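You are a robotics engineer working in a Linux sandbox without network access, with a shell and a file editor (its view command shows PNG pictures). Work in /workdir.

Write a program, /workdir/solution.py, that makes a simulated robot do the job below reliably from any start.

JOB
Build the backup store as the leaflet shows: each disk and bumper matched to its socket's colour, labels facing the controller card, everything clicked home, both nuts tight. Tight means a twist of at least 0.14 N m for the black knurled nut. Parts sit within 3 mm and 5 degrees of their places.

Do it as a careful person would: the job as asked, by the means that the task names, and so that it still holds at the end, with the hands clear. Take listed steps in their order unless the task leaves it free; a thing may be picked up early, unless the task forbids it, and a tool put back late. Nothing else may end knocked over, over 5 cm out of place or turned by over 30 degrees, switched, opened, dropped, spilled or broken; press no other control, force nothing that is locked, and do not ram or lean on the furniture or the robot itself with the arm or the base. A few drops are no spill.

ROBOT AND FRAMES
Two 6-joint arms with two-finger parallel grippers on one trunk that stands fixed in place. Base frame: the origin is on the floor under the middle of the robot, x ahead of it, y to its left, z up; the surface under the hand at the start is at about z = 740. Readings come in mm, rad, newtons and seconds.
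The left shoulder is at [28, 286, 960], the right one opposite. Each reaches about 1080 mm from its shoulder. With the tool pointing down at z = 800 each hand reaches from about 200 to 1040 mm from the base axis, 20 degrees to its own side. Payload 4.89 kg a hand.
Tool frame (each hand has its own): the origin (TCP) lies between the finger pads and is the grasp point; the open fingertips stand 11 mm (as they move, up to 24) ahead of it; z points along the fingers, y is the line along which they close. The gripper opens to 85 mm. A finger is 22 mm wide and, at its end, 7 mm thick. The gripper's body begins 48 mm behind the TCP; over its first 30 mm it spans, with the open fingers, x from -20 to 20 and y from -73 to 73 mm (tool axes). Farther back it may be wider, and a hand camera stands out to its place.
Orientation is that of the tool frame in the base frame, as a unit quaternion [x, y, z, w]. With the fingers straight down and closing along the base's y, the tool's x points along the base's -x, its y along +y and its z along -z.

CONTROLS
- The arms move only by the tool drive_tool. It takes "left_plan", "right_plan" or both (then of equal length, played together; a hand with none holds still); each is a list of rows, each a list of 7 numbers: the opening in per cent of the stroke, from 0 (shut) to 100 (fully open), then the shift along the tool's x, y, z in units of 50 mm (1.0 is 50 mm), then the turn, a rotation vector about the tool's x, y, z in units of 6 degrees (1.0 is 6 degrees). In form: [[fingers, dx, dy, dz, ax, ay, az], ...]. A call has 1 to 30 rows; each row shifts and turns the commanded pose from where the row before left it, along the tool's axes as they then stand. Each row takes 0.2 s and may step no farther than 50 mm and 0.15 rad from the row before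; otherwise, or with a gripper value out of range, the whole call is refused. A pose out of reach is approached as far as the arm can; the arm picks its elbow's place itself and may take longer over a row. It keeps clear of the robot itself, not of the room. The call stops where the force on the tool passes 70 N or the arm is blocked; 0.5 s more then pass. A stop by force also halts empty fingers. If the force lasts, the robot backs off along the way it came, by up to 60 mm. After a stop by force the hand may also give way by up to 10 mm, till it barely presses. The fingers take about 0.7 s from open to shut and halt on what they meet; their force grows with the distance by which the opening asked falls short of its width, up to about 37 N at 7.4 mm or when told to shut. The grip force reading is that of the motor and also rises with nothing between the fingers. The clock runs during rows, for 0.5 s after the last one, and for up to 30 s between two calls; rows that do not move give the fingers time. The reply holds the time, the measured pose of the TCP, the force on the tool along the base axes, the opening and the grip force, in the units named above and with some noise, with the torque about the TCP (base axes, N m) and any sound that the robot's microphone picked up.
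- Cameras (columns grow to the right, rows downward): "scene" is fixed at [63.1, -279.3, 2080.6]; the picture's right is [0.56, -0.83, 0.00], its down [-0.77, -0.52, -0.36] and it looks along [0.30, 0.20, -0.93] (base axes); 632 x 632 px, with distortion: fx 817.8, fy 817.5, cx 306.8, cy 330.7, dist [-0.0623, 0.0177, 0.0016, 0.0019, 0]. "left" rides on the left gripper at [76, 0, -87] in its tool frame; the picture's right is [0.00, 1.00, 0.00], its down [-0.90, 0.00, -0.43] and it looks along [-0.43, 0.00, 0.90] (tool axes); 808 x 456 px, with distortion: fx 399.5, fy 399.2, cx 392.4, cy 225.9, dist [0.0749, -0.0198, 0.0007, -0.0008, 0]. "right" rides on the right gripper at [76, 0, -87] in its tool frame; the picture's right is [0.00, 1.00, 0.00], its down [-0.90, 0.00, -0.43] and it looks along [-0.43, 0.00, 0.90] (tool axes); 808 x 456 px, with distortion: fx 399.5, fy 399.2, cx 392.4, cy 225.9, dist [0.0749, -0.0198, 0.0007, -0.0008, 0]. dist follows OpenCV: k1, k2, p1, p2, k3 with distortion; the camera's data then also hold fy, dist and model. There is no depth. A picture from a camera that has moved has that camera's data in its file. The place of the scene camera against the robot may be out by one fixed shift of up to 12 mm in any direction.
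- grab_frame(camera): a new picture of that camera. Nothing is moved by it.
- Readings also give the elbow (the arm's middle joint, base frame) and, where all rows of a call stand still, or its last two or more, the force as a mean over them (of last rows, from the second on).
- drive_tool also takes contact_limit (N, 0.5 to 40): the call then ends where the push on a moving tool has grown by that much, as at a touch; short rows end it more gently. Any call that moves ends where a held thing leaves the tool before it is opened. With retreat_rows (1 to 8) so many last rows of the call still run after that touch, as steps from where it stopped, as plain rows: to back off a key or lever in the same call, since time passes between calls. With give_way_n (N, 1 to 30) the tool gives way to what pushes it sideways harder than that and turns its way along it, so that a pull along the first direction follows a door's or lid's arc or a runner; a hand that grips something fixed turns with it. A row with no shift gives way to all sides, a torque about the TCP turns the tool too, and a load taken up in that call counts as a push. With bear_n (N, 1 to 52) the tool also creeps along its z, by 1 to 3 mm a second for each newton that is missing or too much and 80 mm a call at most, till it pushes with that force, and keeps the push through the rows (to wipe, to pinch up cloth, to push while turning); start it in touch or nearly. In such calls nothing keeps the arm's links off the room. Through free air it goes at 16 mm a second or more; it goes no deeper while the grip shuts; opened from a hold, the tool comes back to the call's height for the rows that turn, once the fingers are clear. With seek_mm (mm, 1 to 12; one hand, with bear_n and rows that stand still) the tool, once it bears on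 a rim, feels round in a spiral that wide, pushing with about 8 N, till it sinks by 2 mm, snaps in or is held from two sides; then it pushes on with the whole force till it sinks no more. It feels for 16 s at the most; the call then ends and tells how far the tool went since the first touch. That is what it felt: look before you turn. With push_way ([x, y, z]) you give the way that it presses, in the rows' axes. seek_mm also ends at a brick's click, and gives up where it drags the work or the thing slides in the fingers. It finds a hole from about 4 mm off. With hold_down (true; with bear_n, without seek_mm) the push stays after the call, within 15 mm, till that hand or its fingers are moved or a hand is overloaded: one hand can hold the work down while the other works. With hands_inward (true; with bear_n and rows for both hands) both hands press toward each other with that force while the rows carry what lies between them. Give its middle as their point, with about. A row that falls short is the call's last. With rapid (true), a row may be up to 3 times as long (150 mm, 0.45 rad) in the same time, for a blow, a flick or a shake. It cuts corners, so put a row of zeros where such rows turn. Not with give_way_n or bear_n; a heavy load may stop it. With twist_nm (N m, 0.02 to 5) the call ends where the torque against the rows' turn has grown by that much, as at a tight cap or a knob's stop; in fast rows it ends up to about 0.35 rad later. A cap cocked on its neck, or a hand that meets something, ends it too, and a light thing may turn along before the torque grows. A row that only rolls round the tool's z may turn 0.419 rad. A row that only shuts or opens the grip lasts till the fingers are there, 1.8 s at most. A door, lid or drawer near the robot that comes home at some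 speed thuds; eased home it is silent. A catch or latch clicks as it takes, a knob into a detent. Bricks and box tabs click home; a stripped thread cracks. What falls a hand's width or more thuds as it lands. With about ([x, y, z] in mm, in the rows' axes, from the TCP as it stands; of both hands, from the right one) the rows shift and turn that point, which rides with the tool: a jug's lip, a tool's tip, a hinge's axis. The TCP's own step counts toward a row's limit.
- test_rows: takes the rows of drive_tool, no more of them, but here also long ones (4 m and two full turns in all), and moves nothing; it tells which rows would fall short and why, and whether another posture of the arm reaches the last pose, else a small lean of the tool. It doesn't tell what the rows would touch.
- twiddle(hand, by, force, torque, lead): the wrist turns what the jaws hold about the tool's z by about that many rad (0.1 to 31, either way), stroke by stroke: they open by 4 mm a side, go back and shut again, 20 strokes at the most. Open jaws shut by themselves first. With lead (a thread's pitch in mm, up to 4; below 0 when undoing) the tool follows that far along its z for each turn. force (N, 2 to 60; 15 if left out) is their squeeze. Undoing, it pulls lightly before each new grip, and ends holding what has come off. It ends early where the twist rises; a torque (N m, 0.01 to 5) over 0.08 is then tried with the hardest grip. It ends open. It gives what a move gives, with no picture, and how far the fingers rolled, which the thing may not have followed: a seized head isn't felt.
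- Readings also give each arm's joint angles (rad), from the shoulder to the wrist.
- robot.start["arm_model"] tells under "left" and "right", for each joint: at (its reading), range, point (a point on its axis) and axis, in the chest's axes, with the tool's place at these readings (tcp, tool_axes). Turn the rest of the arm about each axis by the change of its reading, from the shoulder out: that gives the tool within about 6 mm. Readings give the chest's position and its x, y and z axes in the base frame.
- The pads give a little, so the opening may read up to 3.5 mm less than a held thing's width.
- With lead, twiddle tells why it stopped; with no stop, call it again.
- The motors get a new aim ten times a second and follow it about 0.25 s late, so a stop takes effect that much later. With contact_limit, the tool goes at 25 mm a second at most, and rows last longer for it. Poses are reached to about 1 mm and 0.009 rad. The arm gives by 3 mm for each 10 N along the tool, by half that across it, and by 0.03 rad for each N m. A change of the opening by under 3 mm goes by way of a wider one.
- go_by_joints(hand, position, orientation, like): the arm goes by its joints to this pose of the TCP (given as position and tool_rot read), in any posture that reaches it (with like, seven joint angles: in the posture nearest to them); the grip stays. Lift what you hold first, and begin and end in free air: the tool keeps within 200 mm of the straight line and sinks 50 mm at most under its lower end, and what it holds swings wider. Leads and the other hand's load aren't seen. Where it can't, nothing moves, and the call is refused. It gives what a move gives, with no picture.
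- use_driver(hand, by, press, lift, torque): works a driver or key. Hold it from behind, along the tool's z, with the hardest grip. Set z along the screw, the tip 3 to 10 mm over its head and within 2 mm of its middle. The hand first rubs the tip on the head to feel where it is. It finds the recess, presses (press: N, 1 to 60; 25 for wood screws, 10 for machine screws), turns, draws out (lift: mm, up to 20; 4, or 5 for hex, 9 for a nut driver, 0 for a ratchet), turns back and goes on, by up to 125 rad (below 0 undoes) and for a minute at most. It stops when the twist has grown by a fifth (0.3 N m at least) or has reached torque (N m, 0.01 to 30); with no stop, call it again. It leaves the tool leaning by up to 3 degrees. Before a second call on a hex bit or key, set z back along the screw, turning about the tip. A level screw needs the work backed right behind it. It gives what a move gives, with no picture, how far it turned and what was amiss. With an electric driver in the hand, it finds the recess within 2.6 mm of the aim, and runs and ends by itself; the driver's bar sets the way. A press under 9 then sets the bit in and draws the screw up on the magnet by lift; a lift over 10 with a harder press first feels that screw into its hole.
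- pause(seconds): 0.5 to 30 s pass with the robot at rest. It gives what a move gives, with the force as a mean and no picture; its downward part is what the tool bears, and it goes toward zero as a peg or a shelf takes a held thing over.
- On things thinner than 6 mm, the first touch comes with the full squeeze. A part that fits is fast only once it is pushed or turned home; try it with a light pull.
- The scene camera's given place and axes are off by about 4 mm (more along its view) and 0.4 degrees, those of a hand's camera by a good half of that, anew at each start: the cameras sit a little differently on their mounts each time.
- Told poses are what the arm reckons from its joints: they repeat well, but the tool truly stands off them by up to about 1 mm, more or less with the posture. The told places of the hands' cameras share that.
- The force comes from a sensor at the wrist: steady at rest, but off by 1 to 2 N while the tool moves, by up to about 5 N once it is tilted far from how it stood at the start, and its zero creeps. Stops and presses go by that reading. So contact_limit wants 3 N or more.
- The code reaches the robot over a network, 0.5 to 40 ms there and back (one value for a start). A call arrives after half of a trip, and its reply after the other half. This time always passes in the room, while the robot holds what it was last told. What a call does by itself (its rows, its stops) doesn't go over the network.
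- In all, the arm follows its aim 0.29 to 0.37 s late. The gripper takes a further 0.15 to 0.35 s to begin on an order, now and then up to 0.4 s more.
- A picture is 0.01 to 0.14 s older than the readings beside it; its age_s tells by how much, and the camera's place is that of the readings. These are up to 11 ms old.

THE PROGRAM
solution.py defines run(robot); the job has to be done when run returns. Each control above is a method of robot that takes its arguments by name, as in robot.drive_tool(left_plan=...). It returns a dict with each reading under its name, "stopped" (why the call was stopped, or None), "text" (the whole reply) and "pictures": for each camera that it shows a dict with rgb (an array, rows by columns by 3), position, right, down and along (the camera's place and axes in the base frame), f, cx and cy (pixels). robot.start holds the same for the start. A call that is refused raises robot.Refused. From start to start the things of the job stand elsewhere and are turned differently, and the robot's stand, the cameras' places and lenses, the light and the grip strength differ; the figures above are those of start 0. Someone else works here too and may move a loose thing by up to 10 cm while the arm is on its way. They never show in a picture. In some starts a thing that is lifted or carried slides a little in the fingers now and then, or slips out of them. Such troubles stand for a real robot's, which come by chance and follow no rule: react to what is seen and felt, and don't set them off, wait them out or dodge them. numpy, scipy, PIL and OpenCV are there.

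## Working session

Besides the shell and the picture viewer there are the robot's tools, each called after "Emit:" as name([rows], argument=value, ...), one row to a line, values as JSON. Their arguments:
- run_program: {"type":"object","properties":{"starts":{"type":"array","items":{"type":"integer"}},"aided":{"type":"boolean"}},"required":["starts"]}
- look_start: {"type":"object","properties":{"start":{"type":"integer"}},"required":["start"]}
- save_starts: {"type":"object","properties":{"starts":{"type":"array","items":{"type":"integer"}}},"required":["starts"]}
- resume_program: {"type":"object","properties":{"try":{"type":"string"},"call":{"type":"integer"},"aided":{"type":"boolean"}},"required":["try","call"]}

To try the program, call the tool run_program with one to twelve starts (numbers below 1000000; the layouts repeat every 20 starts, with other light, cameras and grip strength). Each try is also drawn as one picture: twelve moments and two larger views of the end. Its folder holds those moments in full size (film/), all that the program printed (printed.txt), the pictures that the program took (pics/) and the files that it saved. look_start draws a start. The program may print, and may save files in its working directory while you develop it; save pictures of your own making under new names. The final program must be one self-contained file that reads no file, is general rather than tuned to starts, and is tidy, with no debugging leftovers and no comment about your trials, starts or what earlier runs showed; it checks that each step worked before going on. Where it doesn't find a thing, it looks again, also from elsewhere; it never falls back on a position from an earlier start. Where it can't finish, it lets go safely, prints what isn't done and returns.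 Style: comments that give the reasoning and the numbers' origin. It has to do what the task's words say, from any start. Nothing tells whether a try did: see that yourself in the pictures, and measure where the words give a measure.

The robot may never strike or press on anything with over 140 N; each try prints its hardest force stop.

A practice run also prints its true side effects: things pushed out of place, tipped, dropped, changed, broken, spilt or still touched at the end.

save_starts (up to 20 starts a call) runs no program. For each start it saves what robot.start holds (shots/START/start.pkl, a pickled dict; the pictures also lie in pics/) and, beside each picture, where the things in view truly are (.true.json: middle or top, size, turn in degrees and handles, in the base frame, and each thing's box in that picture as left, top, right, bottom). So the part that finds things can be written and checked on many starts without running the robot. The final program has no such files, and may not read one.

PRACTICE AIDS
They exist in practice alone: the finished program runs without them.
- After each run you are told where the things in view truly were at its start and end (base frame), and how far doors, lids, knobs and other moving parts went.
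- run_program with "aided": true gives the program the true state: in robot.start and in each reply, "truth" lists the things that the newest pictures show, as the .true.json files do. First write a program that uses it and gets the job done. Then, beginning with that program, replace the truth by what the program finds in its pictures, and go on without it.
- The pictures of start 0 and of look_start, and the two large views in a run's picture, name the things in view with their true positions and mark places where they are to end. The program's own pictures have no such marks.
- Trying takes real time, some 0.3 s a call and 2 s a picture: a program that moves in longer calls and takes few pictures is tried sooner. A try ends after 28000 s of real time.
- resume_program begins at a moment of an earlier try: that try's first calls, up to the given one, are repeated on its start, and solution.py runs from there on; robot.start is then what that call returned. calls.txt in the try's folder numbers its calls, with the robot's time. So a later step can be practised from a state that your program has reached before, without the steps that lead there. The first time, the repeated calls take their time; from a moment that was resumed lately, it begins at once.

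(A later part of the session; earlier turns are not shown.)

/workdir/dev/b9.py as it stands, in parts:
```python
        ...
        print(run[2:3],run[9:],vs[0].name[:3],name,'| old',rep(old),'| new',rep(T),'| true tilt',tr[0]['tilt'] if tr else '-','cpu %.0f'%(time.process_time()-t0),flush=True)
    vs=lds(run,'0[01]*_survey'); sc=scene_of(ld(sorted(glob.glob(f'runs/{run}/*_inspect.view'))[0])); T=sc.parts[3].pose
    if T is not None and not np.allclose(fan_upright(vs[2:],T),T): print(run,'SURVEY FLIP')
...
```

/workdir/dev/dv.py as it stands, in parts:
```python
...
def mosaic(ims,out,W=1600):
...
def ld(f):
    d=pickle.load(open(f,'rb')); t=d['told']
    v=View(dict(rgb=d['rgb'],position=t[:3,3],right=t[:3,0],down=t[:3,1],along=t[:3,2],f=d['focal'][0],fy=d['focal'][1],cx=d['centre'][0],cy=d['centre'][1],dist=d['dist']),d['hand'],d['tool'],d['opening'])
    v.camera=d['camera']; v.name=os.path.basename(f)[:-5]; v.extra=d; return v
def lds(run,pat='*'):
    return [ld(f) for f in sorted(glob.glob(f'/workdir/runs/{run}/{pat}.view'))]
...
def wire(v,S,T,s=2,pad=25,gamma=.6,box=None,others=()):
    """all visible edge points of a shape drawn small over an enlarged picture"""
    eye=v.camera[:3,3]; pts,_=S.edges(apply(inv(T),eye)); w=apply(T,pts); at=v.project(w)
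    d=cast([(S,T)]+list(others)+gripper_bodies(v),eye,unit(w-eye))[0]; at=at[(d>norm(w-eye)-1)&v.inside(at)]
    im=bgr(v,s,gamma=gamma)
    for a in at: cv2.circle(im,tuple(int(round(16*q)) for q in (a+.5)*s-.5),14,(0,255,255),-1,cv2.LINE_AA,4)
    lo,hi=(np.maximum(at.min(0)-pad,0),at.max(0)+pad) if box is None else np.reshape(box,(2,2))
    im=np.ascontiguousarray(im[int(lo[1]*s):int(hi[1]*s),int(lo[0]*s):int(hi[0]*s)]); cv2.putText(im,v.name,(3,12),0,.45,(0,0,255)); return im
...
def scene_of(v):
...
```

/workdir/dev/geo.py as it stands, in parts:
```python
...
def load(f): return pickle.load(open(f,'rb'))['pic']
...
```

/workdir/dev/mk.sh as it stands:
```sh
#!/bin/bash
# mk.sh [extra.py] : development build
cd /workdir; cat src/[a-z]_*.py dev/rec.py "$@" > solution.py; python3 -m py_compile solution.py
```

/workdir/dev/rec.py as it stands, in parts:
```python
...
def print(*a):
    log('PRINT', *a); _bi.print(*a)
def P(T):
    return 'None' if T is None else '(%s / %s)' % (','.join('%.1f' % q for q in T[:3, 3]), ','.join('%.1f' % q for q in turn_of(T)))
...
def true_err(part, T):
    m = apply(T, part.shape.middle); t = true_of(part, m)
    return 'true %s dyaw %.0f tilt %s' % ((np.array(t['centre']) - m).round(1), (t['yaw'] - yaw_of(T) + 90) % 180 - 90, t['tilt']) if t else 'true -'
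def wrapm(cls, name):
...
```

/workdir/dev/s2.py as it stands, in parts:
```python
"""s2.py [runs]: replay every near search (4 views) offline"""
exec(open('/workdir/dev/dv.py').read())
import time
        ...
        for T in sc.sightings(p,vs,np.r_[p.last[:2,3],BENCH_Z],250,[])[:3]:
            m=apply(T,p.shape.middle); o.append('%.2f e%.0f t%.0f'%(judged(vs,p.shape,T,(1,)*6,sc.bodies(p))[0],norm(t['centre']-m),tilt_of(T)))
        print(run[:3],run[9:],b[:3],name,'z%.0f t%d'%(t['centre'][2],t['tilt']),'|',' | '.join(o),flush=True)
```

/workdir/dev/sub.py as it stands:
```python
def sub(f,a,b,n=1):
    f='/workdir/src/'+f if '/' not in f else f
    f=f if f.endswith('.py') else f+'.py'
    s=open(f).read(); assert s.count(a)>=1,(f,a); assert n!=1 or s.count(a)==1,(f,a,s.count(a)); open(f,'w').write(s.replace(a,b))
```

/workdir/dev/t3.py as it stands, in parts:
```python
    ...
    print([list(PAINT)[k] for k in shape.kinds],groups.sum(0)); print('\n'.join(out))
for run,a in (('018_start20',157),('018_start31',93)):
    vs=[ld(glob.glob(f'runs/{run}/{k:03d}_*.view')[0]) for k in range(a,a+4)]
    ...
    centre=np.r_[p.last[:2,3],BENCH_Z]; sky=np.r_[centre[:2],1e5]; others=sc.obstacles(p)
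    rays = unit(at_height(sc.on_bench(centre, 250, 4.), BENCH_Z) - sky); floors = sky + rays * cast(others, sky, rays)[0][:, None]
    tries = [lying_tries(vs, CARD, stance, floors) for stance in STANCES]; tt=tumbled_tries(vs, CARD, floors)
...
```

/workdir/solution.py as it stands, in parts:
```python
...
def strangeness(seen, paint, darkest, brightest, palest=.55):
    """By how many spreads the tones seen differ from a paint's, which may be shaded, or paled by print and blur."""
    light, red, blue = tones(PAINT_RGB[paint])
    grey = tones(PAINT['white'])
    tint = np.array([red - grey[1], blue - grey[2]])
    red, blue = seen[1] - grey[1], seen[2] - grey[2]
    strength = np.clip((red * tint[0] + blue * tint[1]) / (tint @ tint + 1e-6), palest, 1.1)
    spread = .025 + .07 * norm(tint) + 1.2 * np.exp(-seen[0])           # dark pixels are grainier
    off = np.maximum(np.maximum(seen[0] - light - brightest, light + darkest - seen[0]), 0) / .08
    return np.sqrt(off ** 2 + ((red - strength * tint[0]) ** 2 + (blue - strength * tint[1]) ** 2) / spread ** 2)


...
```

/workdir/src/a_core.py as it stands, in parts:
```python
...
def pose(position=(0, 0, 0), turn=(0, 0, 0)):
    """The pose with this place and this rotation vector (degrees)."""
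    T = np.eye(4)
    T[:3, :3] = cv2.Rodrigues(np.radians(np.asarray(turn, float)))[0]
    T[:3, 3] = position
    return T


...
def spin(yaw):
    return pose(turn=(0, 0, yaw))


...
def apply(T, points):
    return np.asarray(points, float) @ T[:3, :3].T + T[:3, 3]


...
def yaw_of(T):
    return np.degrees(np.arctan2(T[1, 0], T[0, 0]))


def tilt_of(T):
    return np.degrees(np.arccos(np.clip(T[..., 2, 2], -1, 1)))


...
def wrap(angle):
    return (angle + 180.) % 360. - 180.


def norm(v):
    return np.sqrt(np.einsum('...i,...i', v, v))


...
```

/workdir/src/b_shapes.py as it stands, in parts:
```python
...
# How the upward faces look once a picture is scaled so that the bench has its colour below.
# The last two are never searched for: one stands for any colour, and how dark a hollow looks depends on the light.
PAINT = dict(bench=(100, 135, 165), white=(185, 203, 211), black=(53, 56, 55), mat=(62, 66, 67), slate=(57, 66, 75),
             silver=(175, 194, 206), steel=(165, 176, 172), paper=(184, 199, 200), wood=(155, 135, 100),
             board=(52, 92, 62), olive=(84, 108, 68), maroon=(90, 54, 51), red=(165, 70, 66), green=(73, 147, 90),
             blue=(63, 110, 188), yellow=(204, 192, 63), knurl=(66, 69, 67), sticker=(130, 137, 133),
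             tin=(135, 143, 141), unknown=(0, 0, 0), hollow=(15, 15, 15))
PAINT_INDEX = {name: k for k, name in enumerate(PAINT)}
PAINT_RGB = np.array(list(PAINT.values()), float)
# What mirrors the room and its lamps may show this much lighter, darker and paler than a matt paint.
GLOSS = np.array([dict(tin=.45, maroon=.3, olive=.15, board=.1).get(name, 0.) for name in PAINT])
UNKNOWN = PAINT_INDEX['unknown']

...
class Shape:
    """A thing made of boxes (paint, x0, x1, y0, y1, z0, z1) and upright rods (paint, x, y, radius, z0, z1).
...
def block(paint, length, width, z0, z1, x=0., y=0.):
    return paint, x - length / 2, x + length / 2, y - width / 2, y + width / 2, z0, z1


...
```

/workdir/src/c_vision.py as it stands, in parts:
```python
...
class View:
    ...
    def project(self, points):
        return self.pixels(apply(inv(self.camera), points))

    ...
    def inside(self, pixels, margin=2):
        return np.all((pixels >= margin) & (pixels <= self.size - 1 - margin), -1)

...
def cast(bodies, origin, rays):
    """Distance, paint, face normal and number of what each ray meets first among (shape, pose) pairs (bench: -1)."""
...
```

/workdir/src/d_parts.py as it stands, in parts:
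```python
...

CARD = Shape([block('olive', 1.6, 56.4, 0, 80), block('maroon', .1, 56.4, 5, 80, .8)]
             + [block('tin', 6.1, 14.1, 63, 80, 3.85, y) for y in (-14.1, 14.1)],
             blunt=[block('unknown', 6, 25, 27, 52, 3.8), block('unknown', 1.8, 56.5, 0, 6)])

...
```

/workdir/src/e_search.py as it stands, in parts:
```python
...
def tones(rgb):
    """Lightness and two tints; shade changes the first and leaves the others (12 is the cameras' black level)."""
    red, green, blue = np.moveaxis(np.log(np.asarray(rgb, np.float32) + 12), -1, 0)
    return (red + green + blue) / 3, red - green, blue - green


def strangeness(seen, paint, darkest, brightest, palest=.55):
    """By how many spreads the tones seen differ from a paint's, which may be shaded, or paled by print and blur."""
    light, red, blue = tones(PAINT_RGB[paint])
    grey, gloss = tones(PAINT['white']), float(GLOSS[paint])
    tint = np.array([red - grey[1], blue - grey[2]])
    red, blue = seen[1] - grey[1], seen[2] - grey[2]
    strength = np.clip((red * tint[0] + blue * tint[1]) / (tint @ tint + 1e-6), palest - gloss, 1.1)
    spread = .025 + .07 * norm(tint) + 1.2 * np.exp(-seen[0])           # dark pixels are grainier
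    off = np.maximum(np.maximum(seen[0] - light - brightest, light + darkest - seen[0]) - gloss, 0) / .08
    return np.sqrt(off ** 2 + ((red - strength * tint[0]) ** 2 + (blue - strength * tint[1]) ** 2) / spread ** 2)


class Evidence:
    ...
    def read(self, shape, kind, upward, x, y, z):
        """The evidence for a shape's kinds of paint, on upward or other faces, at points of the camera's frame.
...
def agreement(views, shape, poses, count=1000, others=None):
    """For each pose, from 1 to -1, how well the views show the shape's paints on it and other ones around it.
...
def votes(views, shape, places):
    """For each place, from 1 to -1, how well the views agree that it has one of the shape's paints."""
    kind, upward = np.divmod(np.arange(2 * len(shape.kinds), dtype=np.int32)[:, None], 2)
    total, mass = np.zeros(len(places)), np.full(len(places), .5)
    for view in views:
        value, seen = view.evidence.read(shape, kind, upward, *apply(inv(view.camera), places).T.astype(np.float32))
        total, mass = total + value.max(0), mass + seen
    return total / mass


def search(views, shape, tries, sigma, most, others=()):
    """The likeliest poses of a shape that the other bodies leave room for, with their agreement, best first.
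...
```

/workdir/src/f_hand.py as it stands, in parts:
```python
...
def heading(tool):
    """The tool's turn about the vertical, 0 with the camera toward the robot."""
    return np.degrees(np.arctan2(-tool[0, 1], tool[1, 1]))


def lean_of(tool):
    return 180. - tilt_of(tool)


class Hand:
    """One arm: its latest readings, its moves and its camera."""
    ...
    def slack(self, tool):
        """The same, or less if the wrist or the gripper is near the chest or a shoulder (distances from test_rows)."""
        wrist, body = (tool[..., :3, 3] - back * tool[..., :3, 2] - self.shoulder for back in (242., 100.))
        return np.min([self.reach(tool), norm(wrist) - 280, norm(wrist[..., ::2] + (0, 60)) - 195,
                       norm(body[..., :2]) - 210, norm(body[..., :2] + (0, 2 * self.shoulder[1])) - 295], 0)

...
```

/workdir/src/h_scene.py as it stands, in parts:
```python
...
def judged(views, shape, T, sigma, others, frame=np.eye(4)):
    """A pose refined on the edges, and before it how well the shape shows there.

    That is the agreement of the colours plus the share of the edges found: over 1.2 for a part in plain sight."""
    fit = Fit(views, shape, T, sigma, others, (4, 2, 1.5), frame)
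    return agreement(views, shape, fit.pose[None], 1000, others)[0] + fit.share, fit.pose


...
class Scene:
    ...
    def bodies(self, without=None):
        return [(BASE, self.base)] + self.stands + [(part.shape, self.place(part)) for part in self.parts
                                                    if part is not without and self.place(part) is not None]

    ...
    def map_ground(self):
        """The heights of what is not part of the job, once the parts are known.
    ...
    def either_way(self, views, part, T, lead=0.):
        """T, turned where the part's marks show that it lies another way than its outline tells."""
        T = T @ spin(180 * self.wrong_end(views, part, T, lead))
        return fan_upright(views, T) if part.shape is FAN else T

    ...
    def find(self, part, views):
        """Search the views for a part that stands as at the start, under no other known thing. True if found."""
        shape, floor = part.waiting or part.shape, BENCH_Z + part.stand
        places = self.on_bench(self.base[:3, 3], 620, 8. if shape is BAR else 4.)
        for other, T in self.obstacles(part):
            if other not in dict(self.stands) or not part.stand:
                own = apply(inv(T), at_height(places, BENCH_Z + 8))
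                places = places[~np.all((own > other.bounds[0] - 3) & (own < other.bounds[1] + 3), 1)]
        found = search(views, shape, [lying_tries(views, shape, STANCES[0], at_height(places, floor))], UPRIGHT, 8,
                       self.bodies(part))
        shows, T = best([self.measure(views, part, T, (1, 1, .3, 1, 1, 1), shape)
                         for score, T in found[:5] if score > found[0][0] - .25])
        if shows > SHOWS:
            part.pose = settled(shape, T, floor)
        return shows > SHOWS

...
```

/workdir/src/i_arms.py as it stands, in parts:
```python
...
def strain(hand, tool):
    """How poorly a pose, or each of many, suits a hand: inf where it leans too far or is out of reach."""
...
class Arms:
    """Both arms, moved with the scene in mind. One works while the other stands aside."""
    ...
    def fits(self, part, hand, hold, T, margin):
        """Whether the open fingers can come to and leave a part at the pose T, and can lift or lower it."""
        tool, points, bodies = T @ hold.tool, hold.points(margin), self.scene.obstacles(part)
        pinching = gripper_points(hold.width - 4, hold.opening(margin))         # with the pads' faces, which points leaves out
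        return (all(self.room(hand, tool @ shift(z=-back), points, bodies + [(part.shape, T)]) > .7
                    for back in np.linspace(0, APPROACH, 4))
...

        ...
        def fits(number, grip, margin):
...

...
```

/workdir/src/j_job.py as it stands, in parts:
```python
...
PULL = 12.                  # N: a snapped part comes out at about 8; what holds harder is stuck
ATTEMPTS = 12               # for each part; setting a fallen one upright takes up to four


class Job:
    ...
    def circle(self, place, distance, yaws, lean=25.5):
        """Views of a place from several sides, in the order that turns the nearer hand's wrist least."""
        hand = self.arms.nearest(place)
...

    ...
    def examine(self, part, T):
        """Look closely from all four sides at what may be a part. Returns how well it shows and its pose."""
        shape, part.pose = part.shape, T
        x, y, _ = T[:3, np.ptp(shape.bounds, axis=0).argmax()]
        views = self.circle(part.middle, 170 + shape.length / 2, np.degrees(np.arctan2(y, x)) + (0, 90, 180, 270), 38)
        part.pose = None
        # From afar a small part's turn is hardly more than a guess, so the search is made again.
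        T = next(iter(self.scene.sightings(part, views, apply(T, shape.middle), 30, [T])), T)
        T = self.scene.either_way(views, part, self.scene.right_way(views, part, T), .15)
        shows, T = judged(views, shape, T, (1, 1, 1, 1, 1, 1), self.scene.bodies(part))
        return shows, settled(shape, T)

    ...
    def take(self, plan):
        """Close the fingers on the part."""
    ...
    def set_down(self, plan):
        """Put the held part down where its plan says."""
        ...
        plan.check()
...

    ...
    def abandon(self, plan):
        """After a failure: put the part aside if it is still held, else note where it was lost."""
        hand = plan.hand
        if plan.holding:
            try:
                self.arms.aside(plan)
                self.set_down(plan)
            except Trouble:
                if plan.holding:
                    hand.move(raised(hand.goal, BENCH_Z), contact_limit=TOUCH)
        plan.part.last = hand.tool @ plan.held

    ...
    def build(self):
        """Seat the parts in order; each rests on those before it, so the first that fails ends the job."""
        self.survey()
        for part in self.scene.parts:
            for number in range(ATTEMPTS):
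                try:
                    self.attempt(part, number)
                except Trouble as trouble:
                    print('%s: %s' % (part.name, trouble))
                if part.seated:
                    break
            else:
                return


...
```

```bash
cd /workdir; export OMP_NUM_THREADS=1; python3 - <<'E'
exec(open('/workdir/dev/sub.py').read())
sub('b_shapes',"tin=(135, 143, 141), unknown=(0, 0, 0), hollow=(15, 15, 15))","unknown=(0, 0, 0), hollow=(15, 15, 15), tin=(165, 176, 176))")
sub('b_shapes',"# The last two are never searched for: one stands for any colour, and how dark a hollow looks depends on the light.","# The last three are never searched for: one stands for any colour; a hollow and bright tin change with the light.")
sub('b_shapes',"# What mirrors the room and its lamps may show this much lighter, darker and paler than a matt paint.","# Circuit boards mirror the lamps: they may show this much lighter, darker and paler than a matt paint.")
sub('b_shapes',"dict(tin=.45, maroon=.3,","dict(maroon=.3,")
sub('h_scene',"floors = sky + rays * cast(others, sky, rays)[0][:, None]","floors = sky + rays * cast(self.bodies(part), sky, rays)[0][:, None]")
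E
cat > dev/s3.py <<'E'
"""s3.py part runs: replay the survey's search for one kind of part"""
exec(open('/workdir/dev/dv.py').read())
name=sys.argv[1]; o=[]
for run in sys.argv[2:]:
    vs=lds(run,'*survey')[-12:]; w=ld(sorted(glob.glob(f'runs/{run}/*_inspect.view'))[0]); sc=scene_of(w)
    for v in vs: v.camera=v.tool@w.extra['state']['mounts'][v.hand=='right']
    p=[q for q in sc.parts if q.name==name][0]; T0=p.pose; p.pose=None
    for q in sc.parts[-2:]: q.pose=None
    R=[]; m=sc.measure; sc.measure=lambda *a:(R.append(m(*a)),R[-1])[1]
    ok=sc.find(p,vs); T=sc.either_way(vs,p,p.pose) if ok else T0
    print(run,ok,['%.2f e%.0f'%(s,norm(S[:3,3]-T0[:3,3])) for s,S in R],'dyaw %.0f'%wrap(yaw_of(T)-yaw_of(T0)),flush=True)
E
(python3 dev/s3.py card 014_start27 014_start29 014_start30 014_start31 014_start32 014_start33 014_start34 014_start35 018_start20 018_start24 > v/s1.txt 2>&1;  PAT='*card*' ALL=1 python3 dev/s2.py 018_start20 018_start24 >> v/s1.txt 2>&1 ) &  PAT='*card*' ALL=1 python3 dev/s2.py 018_start31 018_start33 017_start20 017_start24 017_start31 017_start33 > v/s2.txt 2>&1; wait; cat v/s1.txt v/s2.txt
```

```text
014_start27 False ['0.93 e256', '0.85 e252', '0.86 e15', '0.42 e361', '0.75 e69'] dyaw 0
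014_start29 True ['1.51 e1', '0.46 e115', '0.52 e398', '0.79 e500', '0.74 e383'] dyaw 0
014_start30 True ['1.54 e1', '0.75 e15', '0.81 e267', '0.85 e14', '0.67 e18'] dyaw -0
014_start31 True ['1.61 e1', '0.85 e281', '0.87 e276', '0.53 e118', '0.76 e267'] dyaw -0
014_start32 True ['1.57 e1', '0.93 e246', '0.60 e76', '0.84 e250', '0.57 e68'] dyaw 0
014_start33 True ['1.53 e1', '1.07 e4', '0.56 e118', '0.65 e7'] dyaw 0
014_start34 True ['1.57 e1', '0.95 e5', '0.78 e17', '0.72 e15', '0.55 e271'] dyaw 0
014_start35 True ['1.68 e1', '0.83 e17', '0.83 e262', '0.91 e261', '0.66 e84'] dyaw -0
018_start20 True ['1.52 e1', '0.93 e262', '0.62 e62', '0.91 e251', '0.90 e266'] dyaw 0
018_start24 True ['1.62 e1', '0.92 e254', '0.84 e15', '0.57 e87', '0.88 e261'] dyaw 0
018 20 121 card z757 t109 | 0.89 e253 t96 | 1.17 e5 t107 | 0.82 e232 t91
018 20 149 card z757 t109 | 1.07 e1 t70 | 0.63 e105 t98 | 0.56 e14 t82
018 20 157 card z744 t90 | 0.93 e269 t75 | 0.58 e228 t105 | 0.59 e255 t135
018 20 173 card z744 t90 | 0.78 e277 t16 | 0.49 e42 t163
018 20 193 card z744 t90 | 0.86 e243 t150 | 0.59 e242 t42 | 0.72 e268 t106
018 20 201 card z744 t90 | 0.72 e29 t130
018 20 225 card z744 t90 | 1.14 e2 t93 | 0.55 e196 t146 | 0.44 e187 t36
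018 20 233 card z744 t90 | 0.57 e197 t8 | 0.51 e34 t123 | 0.27 e201 t167
018 20 257 card z744 t90 | 0.87 e271 t99 | 0.52 e250 t136 | 0.55 e246 t155
018 20 273 card z744 t90 | 0.75 e18 t90 | 0.62 e258 t58 | 0.61 e255 t163
018 31 093 card z799 t19 | 1.16 e5 t161 | 0.82 e239 t66 | 0.80 e243 t60
018 31 121 card z799 t19 | 1.53 e0 t19 | 0.72 e248 t37 | 0.66 e328 t123
018 31 149 card z799 t19 | 1.64 e1 t19 | 0.64 e248 t67 | 0.64 e246 t41
018 31 175 card z799 t19 | 0.90 e645 t76 | 0.72 e522 t81 | 0.49 e668 t132
018 31 203 card z799 t19 | 0.72 e639 t72 | 0.75 e649 t28 | 0.79 e504 t105
018 31 215 card z799 t19 | 
018 33 080 card z758 t105 | 1.38 e2 t106 | 0.86 e18 t105
018 33 088 card z758 t105 | 1.39 e1 t105 | 0.58 e23 t91
```

```bash
cd /workdir; export OMP_NUM_THREADS=1; python3 - <<'E'
exec(open('/workdir/dev/sub.py').read())
sub('b_shapes',"unknown=(0, 0, 0), hollow=(15, 15, 15), tin=(165, 176, 176))","tin=(135, 143, 141), unknown=(0, 0, 0), hollow=(15, 15, 15), cut=(84, 108, 68))")
sub('b_shapes',"# The last three are never searched for: one stands for any colour; a hollow and bright tin change with the light.","# The last three are never searched for: one stands for any colour, how dark a hollow looks depends on the light,\n# and the card's cut edge is too thin to show its own.")
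sub('b_shapes',"# Circuit boards mirror the lamps: they may show","# What mirrors the room and its lamps may show")
sub('b_shapes',"dict(maroon=.3,","dict(tin=.45, maroon=.3,")
sub('d_parts',"CARD = Shape([block('olive', 1.6,","CARD = Shape([block('cut', 1.6,")
sub('d_parts',"blunt=[block('unknown', 6, 25, 27, 52, 3.8), block('unknown', 1.8, 56.5, 0, 6)])","blunt=[block('olive', .1, 56.3, 5, 79.9, -.8), block('unknown', 6, 25, 27, 52, 3.8),\n                    block('unknown', 1.8, 56.5, 0, 6)])")
sub('e_search','''    kind, upward = np.divmod(np.arange(2 * len(shape.kinds), dtype=np.int32)[:, None], 2)
''','''    kind, upward = np.divmod(np.arange(2 * len(shape.kinds), dtype=np.int32)[:, None], 2)
    kind = kind * (np.take(shape.kinds, kind) != PAINT_INDEX['tin'])            # any grey would pass for tin
''')
E
(python3 dev/s3.py card 014_start27 014_start29 014_start30 014_start31 014_start32 014_start33 014_start34 014_start35 018_start20 018_start24 > v/s1.txt 2>&1;  PAT='*card*' ALL=1 python3 dev/s2.py 018_start31 018_start33 >> v/s1.txt 2>&1 ) &  PAT='*card*' ALL=1 python3 dev/s2.py 018_start20 018_start24 > v/s2.txt 2>&1; wait; cat v/s1.txt v/s2.txt
```

```text
014_start27 True ['0.34 e56', '0.85 e255', '0.89 e246', '0.99 e242', '0.67 e261'] dyaw 176
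014_start29 True ['1.53 e1', '0.92 e57', '0.86 e397', '0.95 e389', '0.81 e381'] dyaw 0
014_start30 True ['1.61 e1', '0.47 e117'] dyaw -0
014_start31 True ['1.58 e1', '0.99 e277', '0.98 e266', '0.39 e418', '0.61 e288'] dyaw -0
014_start32 True ['1.61 e1', '0.28 e58', '0.95 e243', '0.64 e63', '0.98 e233'] dyaw -0
014_start33 True ['1.56 e1', '0.73 e53'] dyaw 0
014_start34 True ['1.58 e1', '0.76 e255', '0.82 e267', '0.89 e268'] dyaw 0
014_start35 True ['1.70 e1', '0.65 e113'] dyaw -0
018_start20 True ['1.47 e1', '0.73 e268', '0.94 e262', '1.09 e251', '0.65 e270'] dyaw 0
018_start24 True ['1.56 e1', '0.74 e247', '0.90 e268', '0.86 e261', '0.97 e253'] dyaw 0
018 31 093 card z799 t19 | 1.15 e5 t155 | 0.74 e15 t120 | 0.58 e251 t63
018 31 121 card z799 t19 | 0.83 e311 t132 | 0.82 e312 t55 | 0.76 e262 t31
018 31 149 card z799 t19 | 1.55 e4 t14 | 0.80 e273 t118 | 0.78 e18 t62
018 31 175 card z799 t19 | 0.71 e664 t63 | 0.68 e635 t133 | 0.54 e484 t22
018 31 203 card z799 t19 | 0.75 e515 t163 | 0.63 e646 t31 | 0.66 e499 t93
018 31 215 card z799 t19 | 
018 33 080 card z758 t105 | 0.99 e12 t105 | 0.60 e19 t97 | 0.46 e206 t96
018 33 088 card z758 t105 | 0.53 e213 t10
018 20 121 card z757 t109 | 1.26 e1 t109 | 1.09 e242 t91
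018 20 149 card z757 t109 | 1.34 e1 t109 | 0.52 e182 t168
018 20 157 card z744 t90 | 1.25 e1 t90 | 0.79 e228 t22 | 0.56 e241 t45
018 20 173 card z744 t90 | 1.33 e2 t89 | 0.85 e250 t106 | 0.77 e260 t64
018 20 193 card z744 t90 | 1.39 e1 t90 | 0.90 e249 t143 | 0.70 e238 t37
018 20 201 card z744 t90 | 1.15 e4 t96 | 0.83 e20 t100 | 0.62 e49 t117
018 20 225 card z744 t90 | 1.28 e1 t89
018 20 233 card z744 t90 | 1.27 e1 t92 | 0.69 e43 t135
018 20 257 card z744 t90 | 1.21 e1 t90 | 0.67 e241 t27 | 0.61 e237 t124
018 20 273 card z744 t90 | 1.29 e2 t89 | 0.96 e251 t109 | 0.85 e261 t179
```

```bash
cd /workdir; export OMP_NUM_THREADS=1; cat > dev/t4.py <<'E'
exec(open('/workdir/dev/t3.py').read().split('for run,a in')[0])
ims=[]
for run in ('014_start27','018_start20'):
    vs=lds(run,'*survey')[-12:]; w=ld(sorted(glob.glob(f'runs/{run}/*_inspect.view'))[0]); sc=scene_of(w)
    for v in vs: v.camera=v.tool@w.extra['state']['mounts'][v.hand=='right']
    p=[q for q in sc.parts if q.name=='card'][0]; T0=p.pose; p.pose=None
    print('true',P(T0) if 0 else T0[:3,3],[round(float(agreement(vs,CARD,T0[None],n)[0]),2) for n in (40,150,1000)],judged(vs,CARD,T0,(1,)*6,sc.bodies(p))[0],votes(vs,CARD,apply(T0,CARD.hull.mean(0))[None]),[t for t in vs[-2].extra['truth']+vs[-3].extra['truth'] if 'card' in t['name']][:1])
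    R=[]; m=sc.measure; sc.measure=lambda *a:(R.append(m(*a)),R[-1])[1]
    sc.find(p,vs)
    for s,S in R: print('%.2f'%s,S[:3,3],'%.2f'%agreement(vs,CARD,S[None])[0])
    S=max([r for r in R if norm(r[1][:3,3]-T0[:3,3])>100],key=lambda r:r[0])[1]
    for T in (T0,S):
        for v in [v for v in vs if v.inside(v.project(T[None,:3,3]),30).all()][:4]: ims.append(wire(v,CARD,T,s=2,pad=15))
mosaic(ims,'v/a.png',1200)
E
python3 dev/t4.py
```

```text
true [ 536.49 -368.61  746.  ] [0.49, 0.4, 0.35] 1.3512585332551819 [0.11] [{'name': 'red controller card', 'centre': [537.0, -372.0, 786.0], 'size': [8.0, 56.0, 80.0], 'yaw': -90.0, 'tilt': 1, 'foot_top_z': [746.0, 826.0]}]
0.34 [ 539.07 -312.91  746.06] 0.49
0.85 [ 445.57 -606.4   746.36] 0.47
0.89 [ 441.9  -595.64  745.52] 0.48
0.99 [ 446.29 -593.42  746.33] 0.40
0.67 [ 443.31 -612.66  746.35] 0.36
true [ 513.62 -349.37  746.  ] [0.31, 0.41, 0.48] 1.455028989309056 [0.86] [{'name': 'red controller card', 'centre': [513.0, -353.0, 786.0], 'size': [8.0, 56.0, 80.0], 'yaw': -90.0, 'tilt': 1, 'foot_top_z': [746.0, 826.0]}]
1.47 [ 513.62 -348.12  745.78] 0.41
0.73 [ 444.09 -608.44  745.62] 0.50
0.94 [ 449.6  -603.78  745.86] 0.45
1.09 [ 444.28 -590.25  746.2 ] 0.44
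0.65 [ 444.43 -610.83  745.82] 0.37
```

View /workdir/v/a.png

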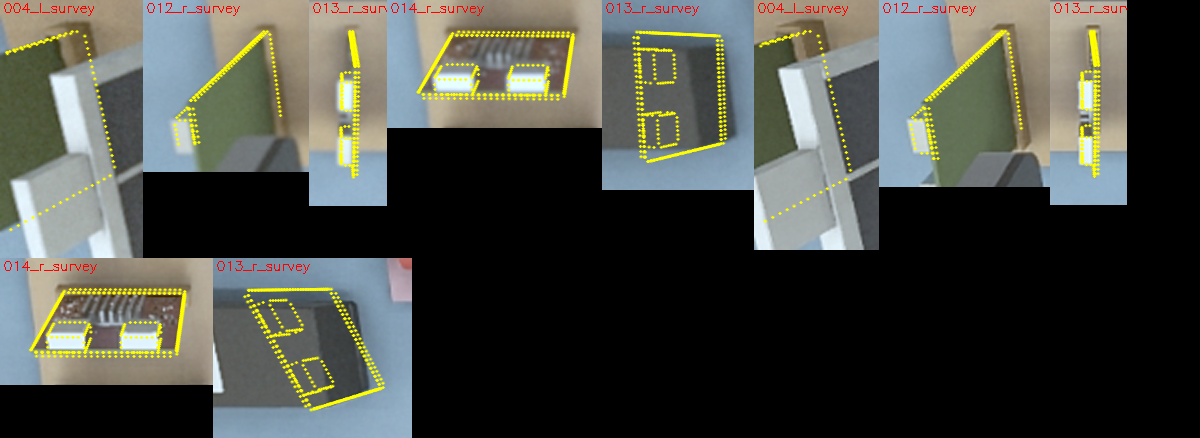

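```bash
cd /workdir; export OMP_NUM_THREADS=1; python3 - <<'E'
exec(open('/workdir/dev/sub.py').read())
sub('b_shapes',"tin=(135, 143, 141)","tin=(120, 128, 126)")
sub('b_shapes',"may show this much lighter, darker and paler than a matt paint.","may show this much lighter than a matt paint (in logarithms).")
sub('e_search',"    grey, gloss = tones(PAINT['white']), float(GLOSS[paint])\n","    grey = tones(PAINT['white'])\n")
sub('e_search',"palest - gloss, 1.1)","palest, 1.1)")
sub('e_search',"np.maximum(np.maximum(seen[0] - light - brightest, light + darkest - seen[0]) - gloss, 0)","np.maximum(np.maximum(seen[0] - light - brightest - GLOSS[paint], light + darkest - seen[0]), 0)")
sub('b_shapes',"for name in PAINT])\n","for name in PAINT], np.float32)\n")
sub('h_scene',"for score, T in found[:5] if score > found[0][0] - .25])","for score, T in found if score > found[0][0] - .25])")
E
(python3 dev/s3.py card 014_start27 014_start29 014_start30 014_start31 014_start32 014_start33 014_start34 014_start35 018_start20 018_start24 > v/s1.txt 2>&1;  PAT='*card*' ALL=1 python3 dev/s2.py 018_start31 018_start33 >> v/s1.txt 2>&1 ) &  PAT='*card*' ALL=1 python3 dev/s2.py 018_start20 018_start24 > v/s2.txt 2>&1; wait; cat v/s1.txt v/s2.txt
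```

```text
014_start27 True ['1.27 e1', '0.37 e307', '0.76 e256', '0.54 e262', '0.60 e269', '0.33 e274', '0.70 e243', '0.30 e298'] dyaw 0
014_start29 True ['1.47 e1', '0.56 e506'] dyaw 0
014_start30 True ['1.59 e1'] dyaw -0
014_start31 True ['1.48 e1', '0.47 e283', '0.31 e278', '0.34 e273', '0.25 e274', '0.40 e298'] dyaw -0
014_start32 True ['1.43 e1', '0.46 e245', '0.57 e253', '0.60 e259', '0.69 e261', '0.69 e234'] dyaw 0
014_start33 True ['1.48 e1'] dyaw 0
014_start34 True ['1.45 e1', '0.61 e270'] dyaw 0
014_start35 True ['1.65 e1'] dyaw -0
018_start20 True ['1.39 e1', '0.56 e346', '0.47 e266', '0.47 e270', '0.32 e272', '0.33 e282'] dyaw 0
018_start24 True ['1.40 e1', '0.37 e351', '0.36 e264', '0.26 e530', '0.37 e270', '0.41 e259', '0.26 e264'] dyaw 0
018 31 093 card z799 t19 | 0.71 e10 t131 | 0.61 e23 t124 | 0.57 e13 t61
018 31 121 card z799 t19 | 0.76 e13 t106 | 0.46 e22 t155 | 0.51 e25 t64
018 31 149 card z799 t19 | 1.47 e1 t19 | 0.35 e17 t160 | 0.72 e260 t90
018 31 175 card z799 t19 | 0.54 e657 t55 | 0.52 e666 t57
018 31 203 card z799 t19 | 0.47 e658 t37
018 31 215 card z799 t19 | 
018 33 080 card z758 t105 | 1.06 e8 t105 | 0.92 e18 t104 | 0.80 e20 t79
018 33 088 card z758 t105 | 0.90 e18 t81 | 0.55 e41 t25
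018 20 121 card z757 t109 | 1.21 e1 t109 | 1.06 e240 t67 | 0.87 e237 t77
018 20 149 card z757 t109 | 1.34 e1 t109 | 0.50 e11 t123
018 20 157 card z744 t90 | 1.16 e1 t90 | 0.68 e277 t0 | 0.57 e218 t17
018 20 173 card z744 t90 | 1.32 e2 t90 | 0.89 e244 t115 | 0.76 e250 t178
018 20 193 card z744 t90 | 1.37 e1 t90 | 0.60 e256 t57 | 0.54 e290 t59
018 20 201 card z744 t90 | 0.79 e13 t109
018 20 225 card z744 t90 | 1.26 e1 t89 | 0.93 e243 t79 | 0.92 e248 t96
018 20 233 card z744 t90 | 1.25 e1 t91
018 20 257 card z744 t90 | 1.12 e1 t90
018 20 273 card z744 t90 | 1.30 e2 t90 | 0.89 e257 t173 | 0.81 e250 t109
```

```bash
cd /workdir; export OMP_NUM_THREADS=1; python3 - <<'E'
exec(open('/workdir/dev/sub.py').read())
sub('j_job','''        shape, part.pose = part.shape, T
        x, y, _ = T[:3, np.ptp(shape.bounds, axis=0).argmax()]
        views = self.circle(part.middle, 170 + shape.length / 2, np.degrees(np.arctan2(y, x)) + (0, 90, 180, 270), 38)
        part.pose = None
''','''        shape, part.pose = part.shape, T                # meanwhile the hand keeps clear of it
        x, y, _ = T[:3, np.ptp(shape.bounds, axis=0).argmax()]
        try:
            views = self.circle(part.middle, 170 + shape.length / 2, np.degrees(np.arctan2(y, x)) + (0, 90, 180, 270), 38)
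        finally:
            part.pose = None
''')
E
(python3 dev/s2.py 018_start20 018_start24 017_start20 017_start24 > v/s1.txt 2>&1 ) &  python3 dev/s2.py 018_start31 018_start33 017_start31 017_start33 > v/s2.txt 2>&1; wait; cat v/s1.txt v/s2.txt | grep -v card | cut -c1-100 | awk -F'|' '{split($2,a," "); e=substr(a[2],2)+0; if (a[1]=="" || e>6 || a[1]<0.95) print; else n++} END {print n, "good"}'
```

```text
018 24 169 yellow bumper z753 t0 | 0.91 e31 t10 | 0.81 e9 t18 | 0.64 e19 t43
018 24 192 blue bumper z764 t19 | 1.31 e7 t19 | 1.03 e11 t27 | 0.87 e20 t64
018 33 132 blue disk z79 t52 | 
018 33 197 yellow bumper z793 t120 | 0.98 e7 t69 | 0.83 e171 t86 | 0.75 e227 t42
31 good
```

```bash
cd /workdir; grep -h -o 'heard: [a-z, ]*' runs/01[1-8]_*/log.txt | sort | uniq -c; grep -H -B3 -A3 'pop' runs/01[1-8]_*/log.txt | cut -c1-210 | head -40
```

```text
      3 heard: pop
      1 heard: pop, pop, pop, pop
      9 heard: snap
    197 heard: snap 
      5 heard: thud
      3 heard: thud 
      1 heard: thud, thud
runs/011_start2/log.txt- 886 r 470.7,-82.8,831.2 h-89 e0.5,0.2,8.5/-1.0,-0.0,0.1 F-6,-3,22 M-0.03,-1.04,0.05 w75.9 q22 
runs/011_start2/log.txt- 886 r 470.8,-82.8,831.3 h-89 e0.7,0.2,1.1/-1.0,-0.0,0.1 F-0,1,2 M-0.02,-1.16,0.10 w75.9 q22 
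runs/011_start2/log.txt-PUSH yellow bumper False gap -57.1 
runs/011_start2/log.txt: 890 r 470.0,-83.3,899.5 h-89 e-0.1,-0.3,0.1/0.7,0.1,-0.0 F-2,-0,-0 M0.05,-0.20,0.02 w75.9 q22 heard: pop
runs/011_start2/log.txt- 895 r 396.0,-205.1,801.4 h-55 e-0.6,-0.1,0.3/0.1,0.1,0.2 F-2,-0,0 M0.07,-0.27,0.04 w75.9 q22 
runs/011_start2/log.txt-  look 084_r_yellow-bumper_setdown call 492
runs/011_start2/log.txt-HOLD yellow bumper moved (-18.2,-0.0,21.5 / -0.2,6.7,0.0) 0.91 slid 1.10 swung 1.15 true [-14.7  21.   27.5] dyaw 1 tilt 62
--
runs/011_start2/log.txt- 1387 r 467.9,-59.1,881.9 h91 e-0.1,0.8,0.8/-0.1,-0.2,-0.4 F-1,-2,10 M-0.18,-0.30,-0.29 w75.9 q22 
runs/011_start2/log.txt-PUSH green bumper False gap 12.9 
runs/011_start2/log.txt- 1388 r 467.9,-59.1,881.9 h91 e-0.1,0.8,1.9/-0.1,-0.1,-0.3 F-1,-2,11 M-0.18,-0.24,-0.26 w75.9 q22 
runs/011_start2/log.txt: 1395 r 562.2,-395.1,789.6 h-46 e0.7,4.3,-4.7/-0.2,0.5,-0.5 F-2,1,2 M0.14,-0.11,0.13 w77.1 q22 heard: pop, pop, pop, pop
runs/011_start2/log.txt- 1396 r 562.4,-395.6,778.9 h-46 e0.9,3.8,-4.2/0.0,0.4,-0.6 F-2,-0,5 M0.10,-0.05,0.18 w77.1 q22 
runs/011_start2/log.txt- 1397 r 561.0,-398.9,782.4 h-47 e-0.4,0.5,-0.7/-0.1,0.1,0.1 F-2,1,1 M0.11,-0.15,0.14 w77.1 q22 
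runs/011_start2/log.txt-  look 126_r_green-bumper_setdown call 771
--
runs/013_start28/log.txt- 159 l 793.9,42.9,786.6 h-3 e-0.9,-1.0,-0.2/0.1,-0.1,-0.1 F-0,-0,-0 M0.02,-0.03,0.01 w36.8 q43 
runs/013_start28/log.txt- 160 l 793.9,42.9,786.5 h-3 e-1.2,-1.4,-0.4/-0.2,0.1,0.3 F-1,-0,-1 M0.03,-0.10,0.01 w36.8 q43 
runs/013_start28/log.txt- 161 l 794.0,43.5,781.2 h-3 e-1.0,-0.8,6.2/0.1,0.0,0.3 F-1,-0,-7 M-0.19,-0.10,0.06 w36.8 q43 heard: snap | stopped in row 1 (left hand): TOUCH
runs/013_start28/log.txt: 162 l 794.3,43.3,783.4 h-3 e-0.8,-1.0,3.2/0.1,-0.1,0.3 F-0,-0,-0 M0.01,-0.04,0.03 w36.8 q43 heard: pop
runs/013_start28/log.txt-PUSH backplane False gap 2.8 
runs/013_start28/log.txt- 164 l 794.6,43.1,797.9 h-3 e-0.4,-1.2,2.5/0.1,0.0,0.3 F0,0,-0 M-0.02,0.07,0.02 w36.8 q43 
runs/013_start28/log.txt- 166 l 793.8,42.1,816.2 h-3 e-0.4,-1.2,2.6/0.1,0.1,0.4 F-0,0,-0 M-0.08,-0.04,0.00 w36.8 q43 
--
runs/014_start29/log.txt- 262 l 392.2,57.1,818.5 h-84 e-0.4,1.3,0.1/-0.1,0.1,0.4 F-3,0,-0 M0.11,0.15,-0.16 w11.5 q44 
runs/014_start29/log.txt- 263 l 392.1,57.5,815.1 h-84 e-0.5,1.8,10.7/-0.2,-0.2,0.4 F-3,0,-2 M0.11,-0.01,0.03 w11.5 q44 heard: snap | stopped in row 1 (left hand): TOUCH
runs/014_start29/log.txt-PUSH wall False gap 4.5 click
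runs/014_start29/log.txt: 265 l 392.9,56.6,831.4 h-84 e0.3,0.8,0.5/-0.2,-0.0,0.4 F0,-1,-0 M0.12,0.08,-0.02 w11.5 q43 heard: pop
runs/014_start29/log.txt- 266 l 393.5,57.6,846.7 h-84 e0.9,0.7,0.8/-0.3,0.3,0.0 F-0,-0,-0 M0.04,-0.02,-0.02 w11.5 q44 
runs/014_start29/log.txt- 268 l 393.5,57.6,846.7 h-84 e0.9,0.7,0.8/-0.3,0.2,0.0 F0,-0,-0 M0.05,0.04,-0.01 w11.5 q43 
runs/014_start29/log.txt- 268 l 392.2,56.8,845.7 h-84 e0.5,0.6,0.6/-0.4,0.0,-0.1 F0,-1,-0 M0.07,0.02,0.00 w11.5 q44 
```

```bash
cd /workdir; export OMP_NUM_THREADS=1; python3 - <<'E'
exec(open('/workdir/dev/sub.py').read())
sub('j_job','''ATTEMPTS = 12               # for each part; setting a fallen one upright takes up to four
''','''ATTEMPTS = 12               # for each part; setting a fallen one upright takes up to four
FAULTS = Trouble, ValueError, cv2.error         # the last two: pictures that leave a search or a fit without data
''')
sub('j_job','''        except Trouble:
            part.setbacks''','''        except FAULTS:
            part.setbacks''')
sub('j_job','''                self.set_down(plan)
            except Trouble:''','''                self.set_down(plan)
            except FAULTS:''')
sub('j_job','''                except Trouble as trouble:
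                    print('%s: %s' % (part.name, trouble))''','''                except FAULTS as trouble:
                    print('%s: %s' % (part.name, trouble))''')
sub('j_job','''        except Trouble as trouble:
            print('Stopped''','''        except FAULTS as trouble:
            print('Stopped''')
E
python3 dev/e1.py 014_start27 014_start33 2>&1 | cut -c1-700; dev/mk.sh
```

```text
014_start27 ground 0.2 route 0.1 bae:r w37 l0 c0.5 1s | wal:l w12 l0 c-0.0 1s | wal:l w12 l0 c-0.0 1s | fan:r w70 l0 c0.0 1s | fir:r w24 l0 c0.5 1s | cad:r w56 l0 c0.0 0s | yek:l w70 l0 c0.0 0s | blk:l w70 l0 c0.0 0s | grk:l w70 l0 c0.0 0s | rek:l w70 l0 c0.0 0s | yer:r w76 l0 c0.8 1s | blr:r w76 l0 c0.8 1s | grr:r w76 l0 c0.8 1s | rer:r w76 l0 c0.8 1s | bar:r w12 l0 c0.3 1s | nut:r w22 l0 c0.9 0s | nut:r w22 l0 c0.9 0s
014_start33 ground 0.0 route 0.1 bae:r w37 l0 c0.5 1s | wal:l w12 l0 c-0.0 0s | wal:l w12 l0 c-0.0 1s | fan:r w70 l0 c0.0 1s | fir:r w24 l0 c0.5 1s | cad:r w56 l0 c0.0 0s | yek:l w70 l0 c0.0 0s | blk:l w70 l0 c0.0 0s | grk:l w70 l0 c0.0 0s | rek:l w70 l0 c0.0 0s | yer:r w76 l0 c0.8 1s | blr:r w76 l0 c0.8 1s | grr:r w76 l0 c0.8 1s | rer:r w76 l0 c0.8 1s | bar:r w12 l0 c0.3 1s | nut!:r w22 l15 c0.9 0s | nut:r w22 l0 c0.9 0s
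```

```bash
cd /workdir; export OMP_NUM_THREADS=1; cat > dev/t5.py <<'E'
exec(open('/workdir/dev/dv.py').read())
class FakeRobot:
    def __init__(s,i): s.start=pickle.load(open(f'/workdir/shots/{i%20}/start.pkl','rb'))
v=ld(sorted(glob.glob(f'runs/014_start33/*_inspect.view'))[0]); sc=scene_of(v); sc.map_ground(); A=Arms(FakeRobot(33),sc)
for p in sc.parts[:-2]: p.seated=True
for p in sc.parts[-2:]:
    print(p.pose[:3,3],tilt_of(p.pose),(sc.base@p.seat)[:3,3])
    h=[h for h in p.holds if lean_of(h.tool)<1][0]
    for hand in A.hands: print(hand.name,[('%.1f'%strain(hand,p.pose@spin(t)@h.tool),'%.0f'%hand.slack(p.pose@spin(t)@h.tool),A.fits(p,hand,h,p.pose@spin(t),4)) for t in (0,45,90,135)])
E
python3 dev/t5.py
```

```text
[ 298.37 -291.36  740.  ] 5.0509930079323e-06 [ 415.73 -154.4   875.16]
left [('inf', '-24', False), ('inf', '-24', False), ('inf', '-24', False), ('inf', '-24', False)]
right [('inf', '-6', False), ('inf', '-6', False), ('inf', '-6', False), ('inf', '-6', False)]
[ 579.79 -309.54  740.  ] 1.985826846724704e-05 [419.94  73.56 875.27]
left [('1.3', '26', False), ('1.3', '26', False), ('1.3', '26', False), ('1.3', '26', False)]
right [('0.0', '253', False), ('0.0', '253', False), ('0.0', '253', False), ('0.0', '253', False)]
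```

```bash
cd /workdir; ls runs/015_start0 runs/016_start0 runs/016_start1; tail -n 32 runs/016_start1/solution.py | cut -c1-220; head -c 600 runs/016_start1/printed.txt
```

```text
runs/015_start0:
calls.txt
film
film.png
log.txt
pics
printed.txt
solution.py

runs/016_start0:
calls.txt
film
film.png
log.txt
near.pk
pics
printed.txt
solution.py

runs/016_start1:
calls.txt
film
film.png
log.txt
near.pk
pics
printed.txt
solution.py
@wrapm(Job, 'push')
def _(old, self, plan, *a):
    r = old(self, plan, *a); log('PUSH', plan.part.name, r, 'gap %.1f' % self.gap(plan), 'click' * plan.hand.clicked); return r
@wrapm(Job, 'tighten')
def _(old, self, plan):
    r = old(self, plan); log('TIGHTEN', r, 'gap %.1f' % self.gap(plan)); return r
@wrapm(Job, '__init__')
def _(old, self, robot):
    _JOB[0] = self; old(self, Spy(robot))
_run = run
def run(robot):
    try: _run(robot)
    except Exception:
        log('Trace', _tb.format_exc()); _bi.print('CRASH', _tb.format_exc().split('\n')[-2])
    import resource; log('END cpu %.0f mem %d' % (_time.process_time(), resource.getrusage(0).ru_maxrss / 1024))


def run(robot):
    job = Job(robot); rnd = np.random.default_rng(int(abs(robot.start['left_position'][0]) * 10)); out = []
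    for h in job.arms.hands: job.arms.park(h)
    hand = job.arms.hands[0]; R = hand.robot.r
    hand.go(shift(520, 250, 1080) @ DOWN)
    t0 = _time.time()
    while len(out) < 1500 and _time.time() - t0 < 900:
        lean = rnd.choice([0, rnd.uniform(0, 62), rnd.uniform(0, 62)]); a = rnd.uniform(0, 2 * np.pi)
        T = shift(rnd.uniform(180, 480), rnd.uniform(-250, 620), rnd.choice([rnd.uniform(745, 900), rnd.uniform(745, 1150)])) @ pose(turn=(lean * np.cos(a), lean * np.sin(a), 0)) @ spin(rnd.uniform(-180, 180)) @ DOWN
        if not np.isfinite(strain(hand, T)): continue
        stops = [hand.goal] + hand.between(hand.goal, raised(T, max(T[2, 3], 1000)), [.33, .66, 1]) + [T]
        rows = [[100., *map(float, s[:3, 3] / 50), *map(float, turn_of(s) / 6)] for s in (inv(a) @ b for a, b in zip(stops, stops[1:]))]
        try: out.append((T, R.test_rows(left_plan=rows)['text']))
        except R.Refused as e: log('REF', e)
    _pk.dump(out, open('near.pk', 'wb')); log('N', len(out), _time.time() - t0)
```

```bash
cd /workdir; export OMP_NUM_THREADS=1; cat > dev/t5.py <<'E'
exec(open('/workdir/dev/dv.py').read())
import re
class FakeRobot:
    def __init__(s,i): s.start=pickle.load(open(f'/workdir/shots/{i%20}/start.pkl','rb'))
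rows=[]
for i in (0,1):
    h=Hand(FakeRobot(i),'left')
    for T,text in pickle.load(open(f'runs/016_start{i}/near.pk','rb')):
        w=T[:3,3]-242*T[:3,2]-h.shoulder
        if norm(w)<300 and lean_of(T)<12 and T[2,3]<860:
            m=re.search(r'row 4[^;\n]*',text); rows.append((norm(w),w.round(),T[2,3].round(),round(h.slack(T)),round(heading(T)),m.group(0)[:70] if m else 'ok'))
for r in sorted(rows,key=lambda r:-r[0])[:44]: print('%.0f'%r[0],*r[1:])
E
python3 dev/t5.py
```

```text
300 [271. -68. 109.] 827.0 20 -179 ok
299 [256. 145.  54.] 772.0 19 153 ok
299 [ 123. -263.   72.] 790.0 -14 -46 row 4 (row 4: the arm would meet the robot's body
297 [267. 101.  80.] 798.0 17 -75 ok
294 [ 229. -138.  123.] 841.0 14 87 ok
294 [254. -67. 131.] 849.0 14 26 ok
293 [260. 117.  68.] 786.0 13 80 ok
290 [253. 127.  63.] 782.0 10 136 ok
288 [268.  99.  39.] 757.0 8 -4 ok
288 [265. 104.  43.] 761.0 8 169 ok
285 [ 204. -145.  136.] 854.0 5 104 ok
285 [218. 162.  87.] 805.0 5 114 ok
285 [233. 129. 100.] 818.0 5 -146 ok
284 [ 220. -164.   74.] 792.0 4 -74 ok
284 [259. -37. 110.] 829.0 4 179 ok
283 [ 215. -143.  117.] 835.0 3 69 ok
283 [199. 169. 109.] 827.0 3 -7 ok
282 [ 239. -126.   82.] 800.0 2 118 ok
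282 [274.  20.  66.] 785.0 2 76 ok
282 [257.  63.  98.] 816.0 2 -8 ok
282 [270. -59.  51.] 769.0 2 -149 ok
279 [ 230. -111.  112.] 830.0 -1 58 ok
277 [265.  50.  64.] 786.0 -3 -92 ok
277 [223. -88. 138.] 856.0 -3 100 ok
277 [257. -57.  84.] 806.0 -3 -75 row 4 (row 4: the arm would meet the robot's body
276 [207. 168.  71.] 789.0 -4 -64 row 4 (row 4: the arm would meet the robot's body
276 [255. -78.  71.] 789.0 -4 -44 row 4 (row 4: the arm would meet the robot's body
275 [ 144. -191.  136.] 856.0 -5 -109 ok
273 [ 234. -122.   71.] 789.0 -7 55 row 4 (row 4: the arm would meet the robot's body
271 [ 196. -163.   92.] 810.0 -9 -151 row 4 (row 4: the arm would meet the robot's body
270 [ 214. -111.  122.] 840.0 -10 -130 ok
269 [161. 188. 106.] 824.0 -11 -154 ok
269 [224. 133.  67.] 785.0 -11 -93 row 4 (row 4: the arm would meet the robot's body
269 [ 208. -100.  137.] 856.0 -11 90 ok
267 [ 156. -213.   43.] 761.0 -13 -60 row 4 (row 4: the arm would meet the robot's body
266 [ 237. -101.   68.] 786.0 -14 24 row 4 (row 4: the arm would meet the robot's body
266 [258.  36.  55.] 773.0 -14 -174 row 4 (row 4: the arm would meet the robot's body
265 [ 133. -212.   88.] 806.0 -15 132 row 4 (row 4: the arm would meet the robot's body
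265 [ 209. -160.   31.] 749.0 -15 115 row 4 (row 4: the arm would meet the robot's body
264 [250. -21.  81.] 799.0 -16 25 row 4 (row 4: the arm would meet the robot's body
263 [ 163. -187.   87.] 808.0 -17 -106 row 4 (row 4: the arm would meet the robot's body
263 [238.  22. 110.] 828.0 -17 -119 row 4 (row 4: the arm would meet the robot's body
263 [201. 118. 122.] 841.0 -17 -134 row 4 (row 4: the arm would meet the robot's body
263 [ 203. -102.  132.] 850.0 -17 138 ok
```

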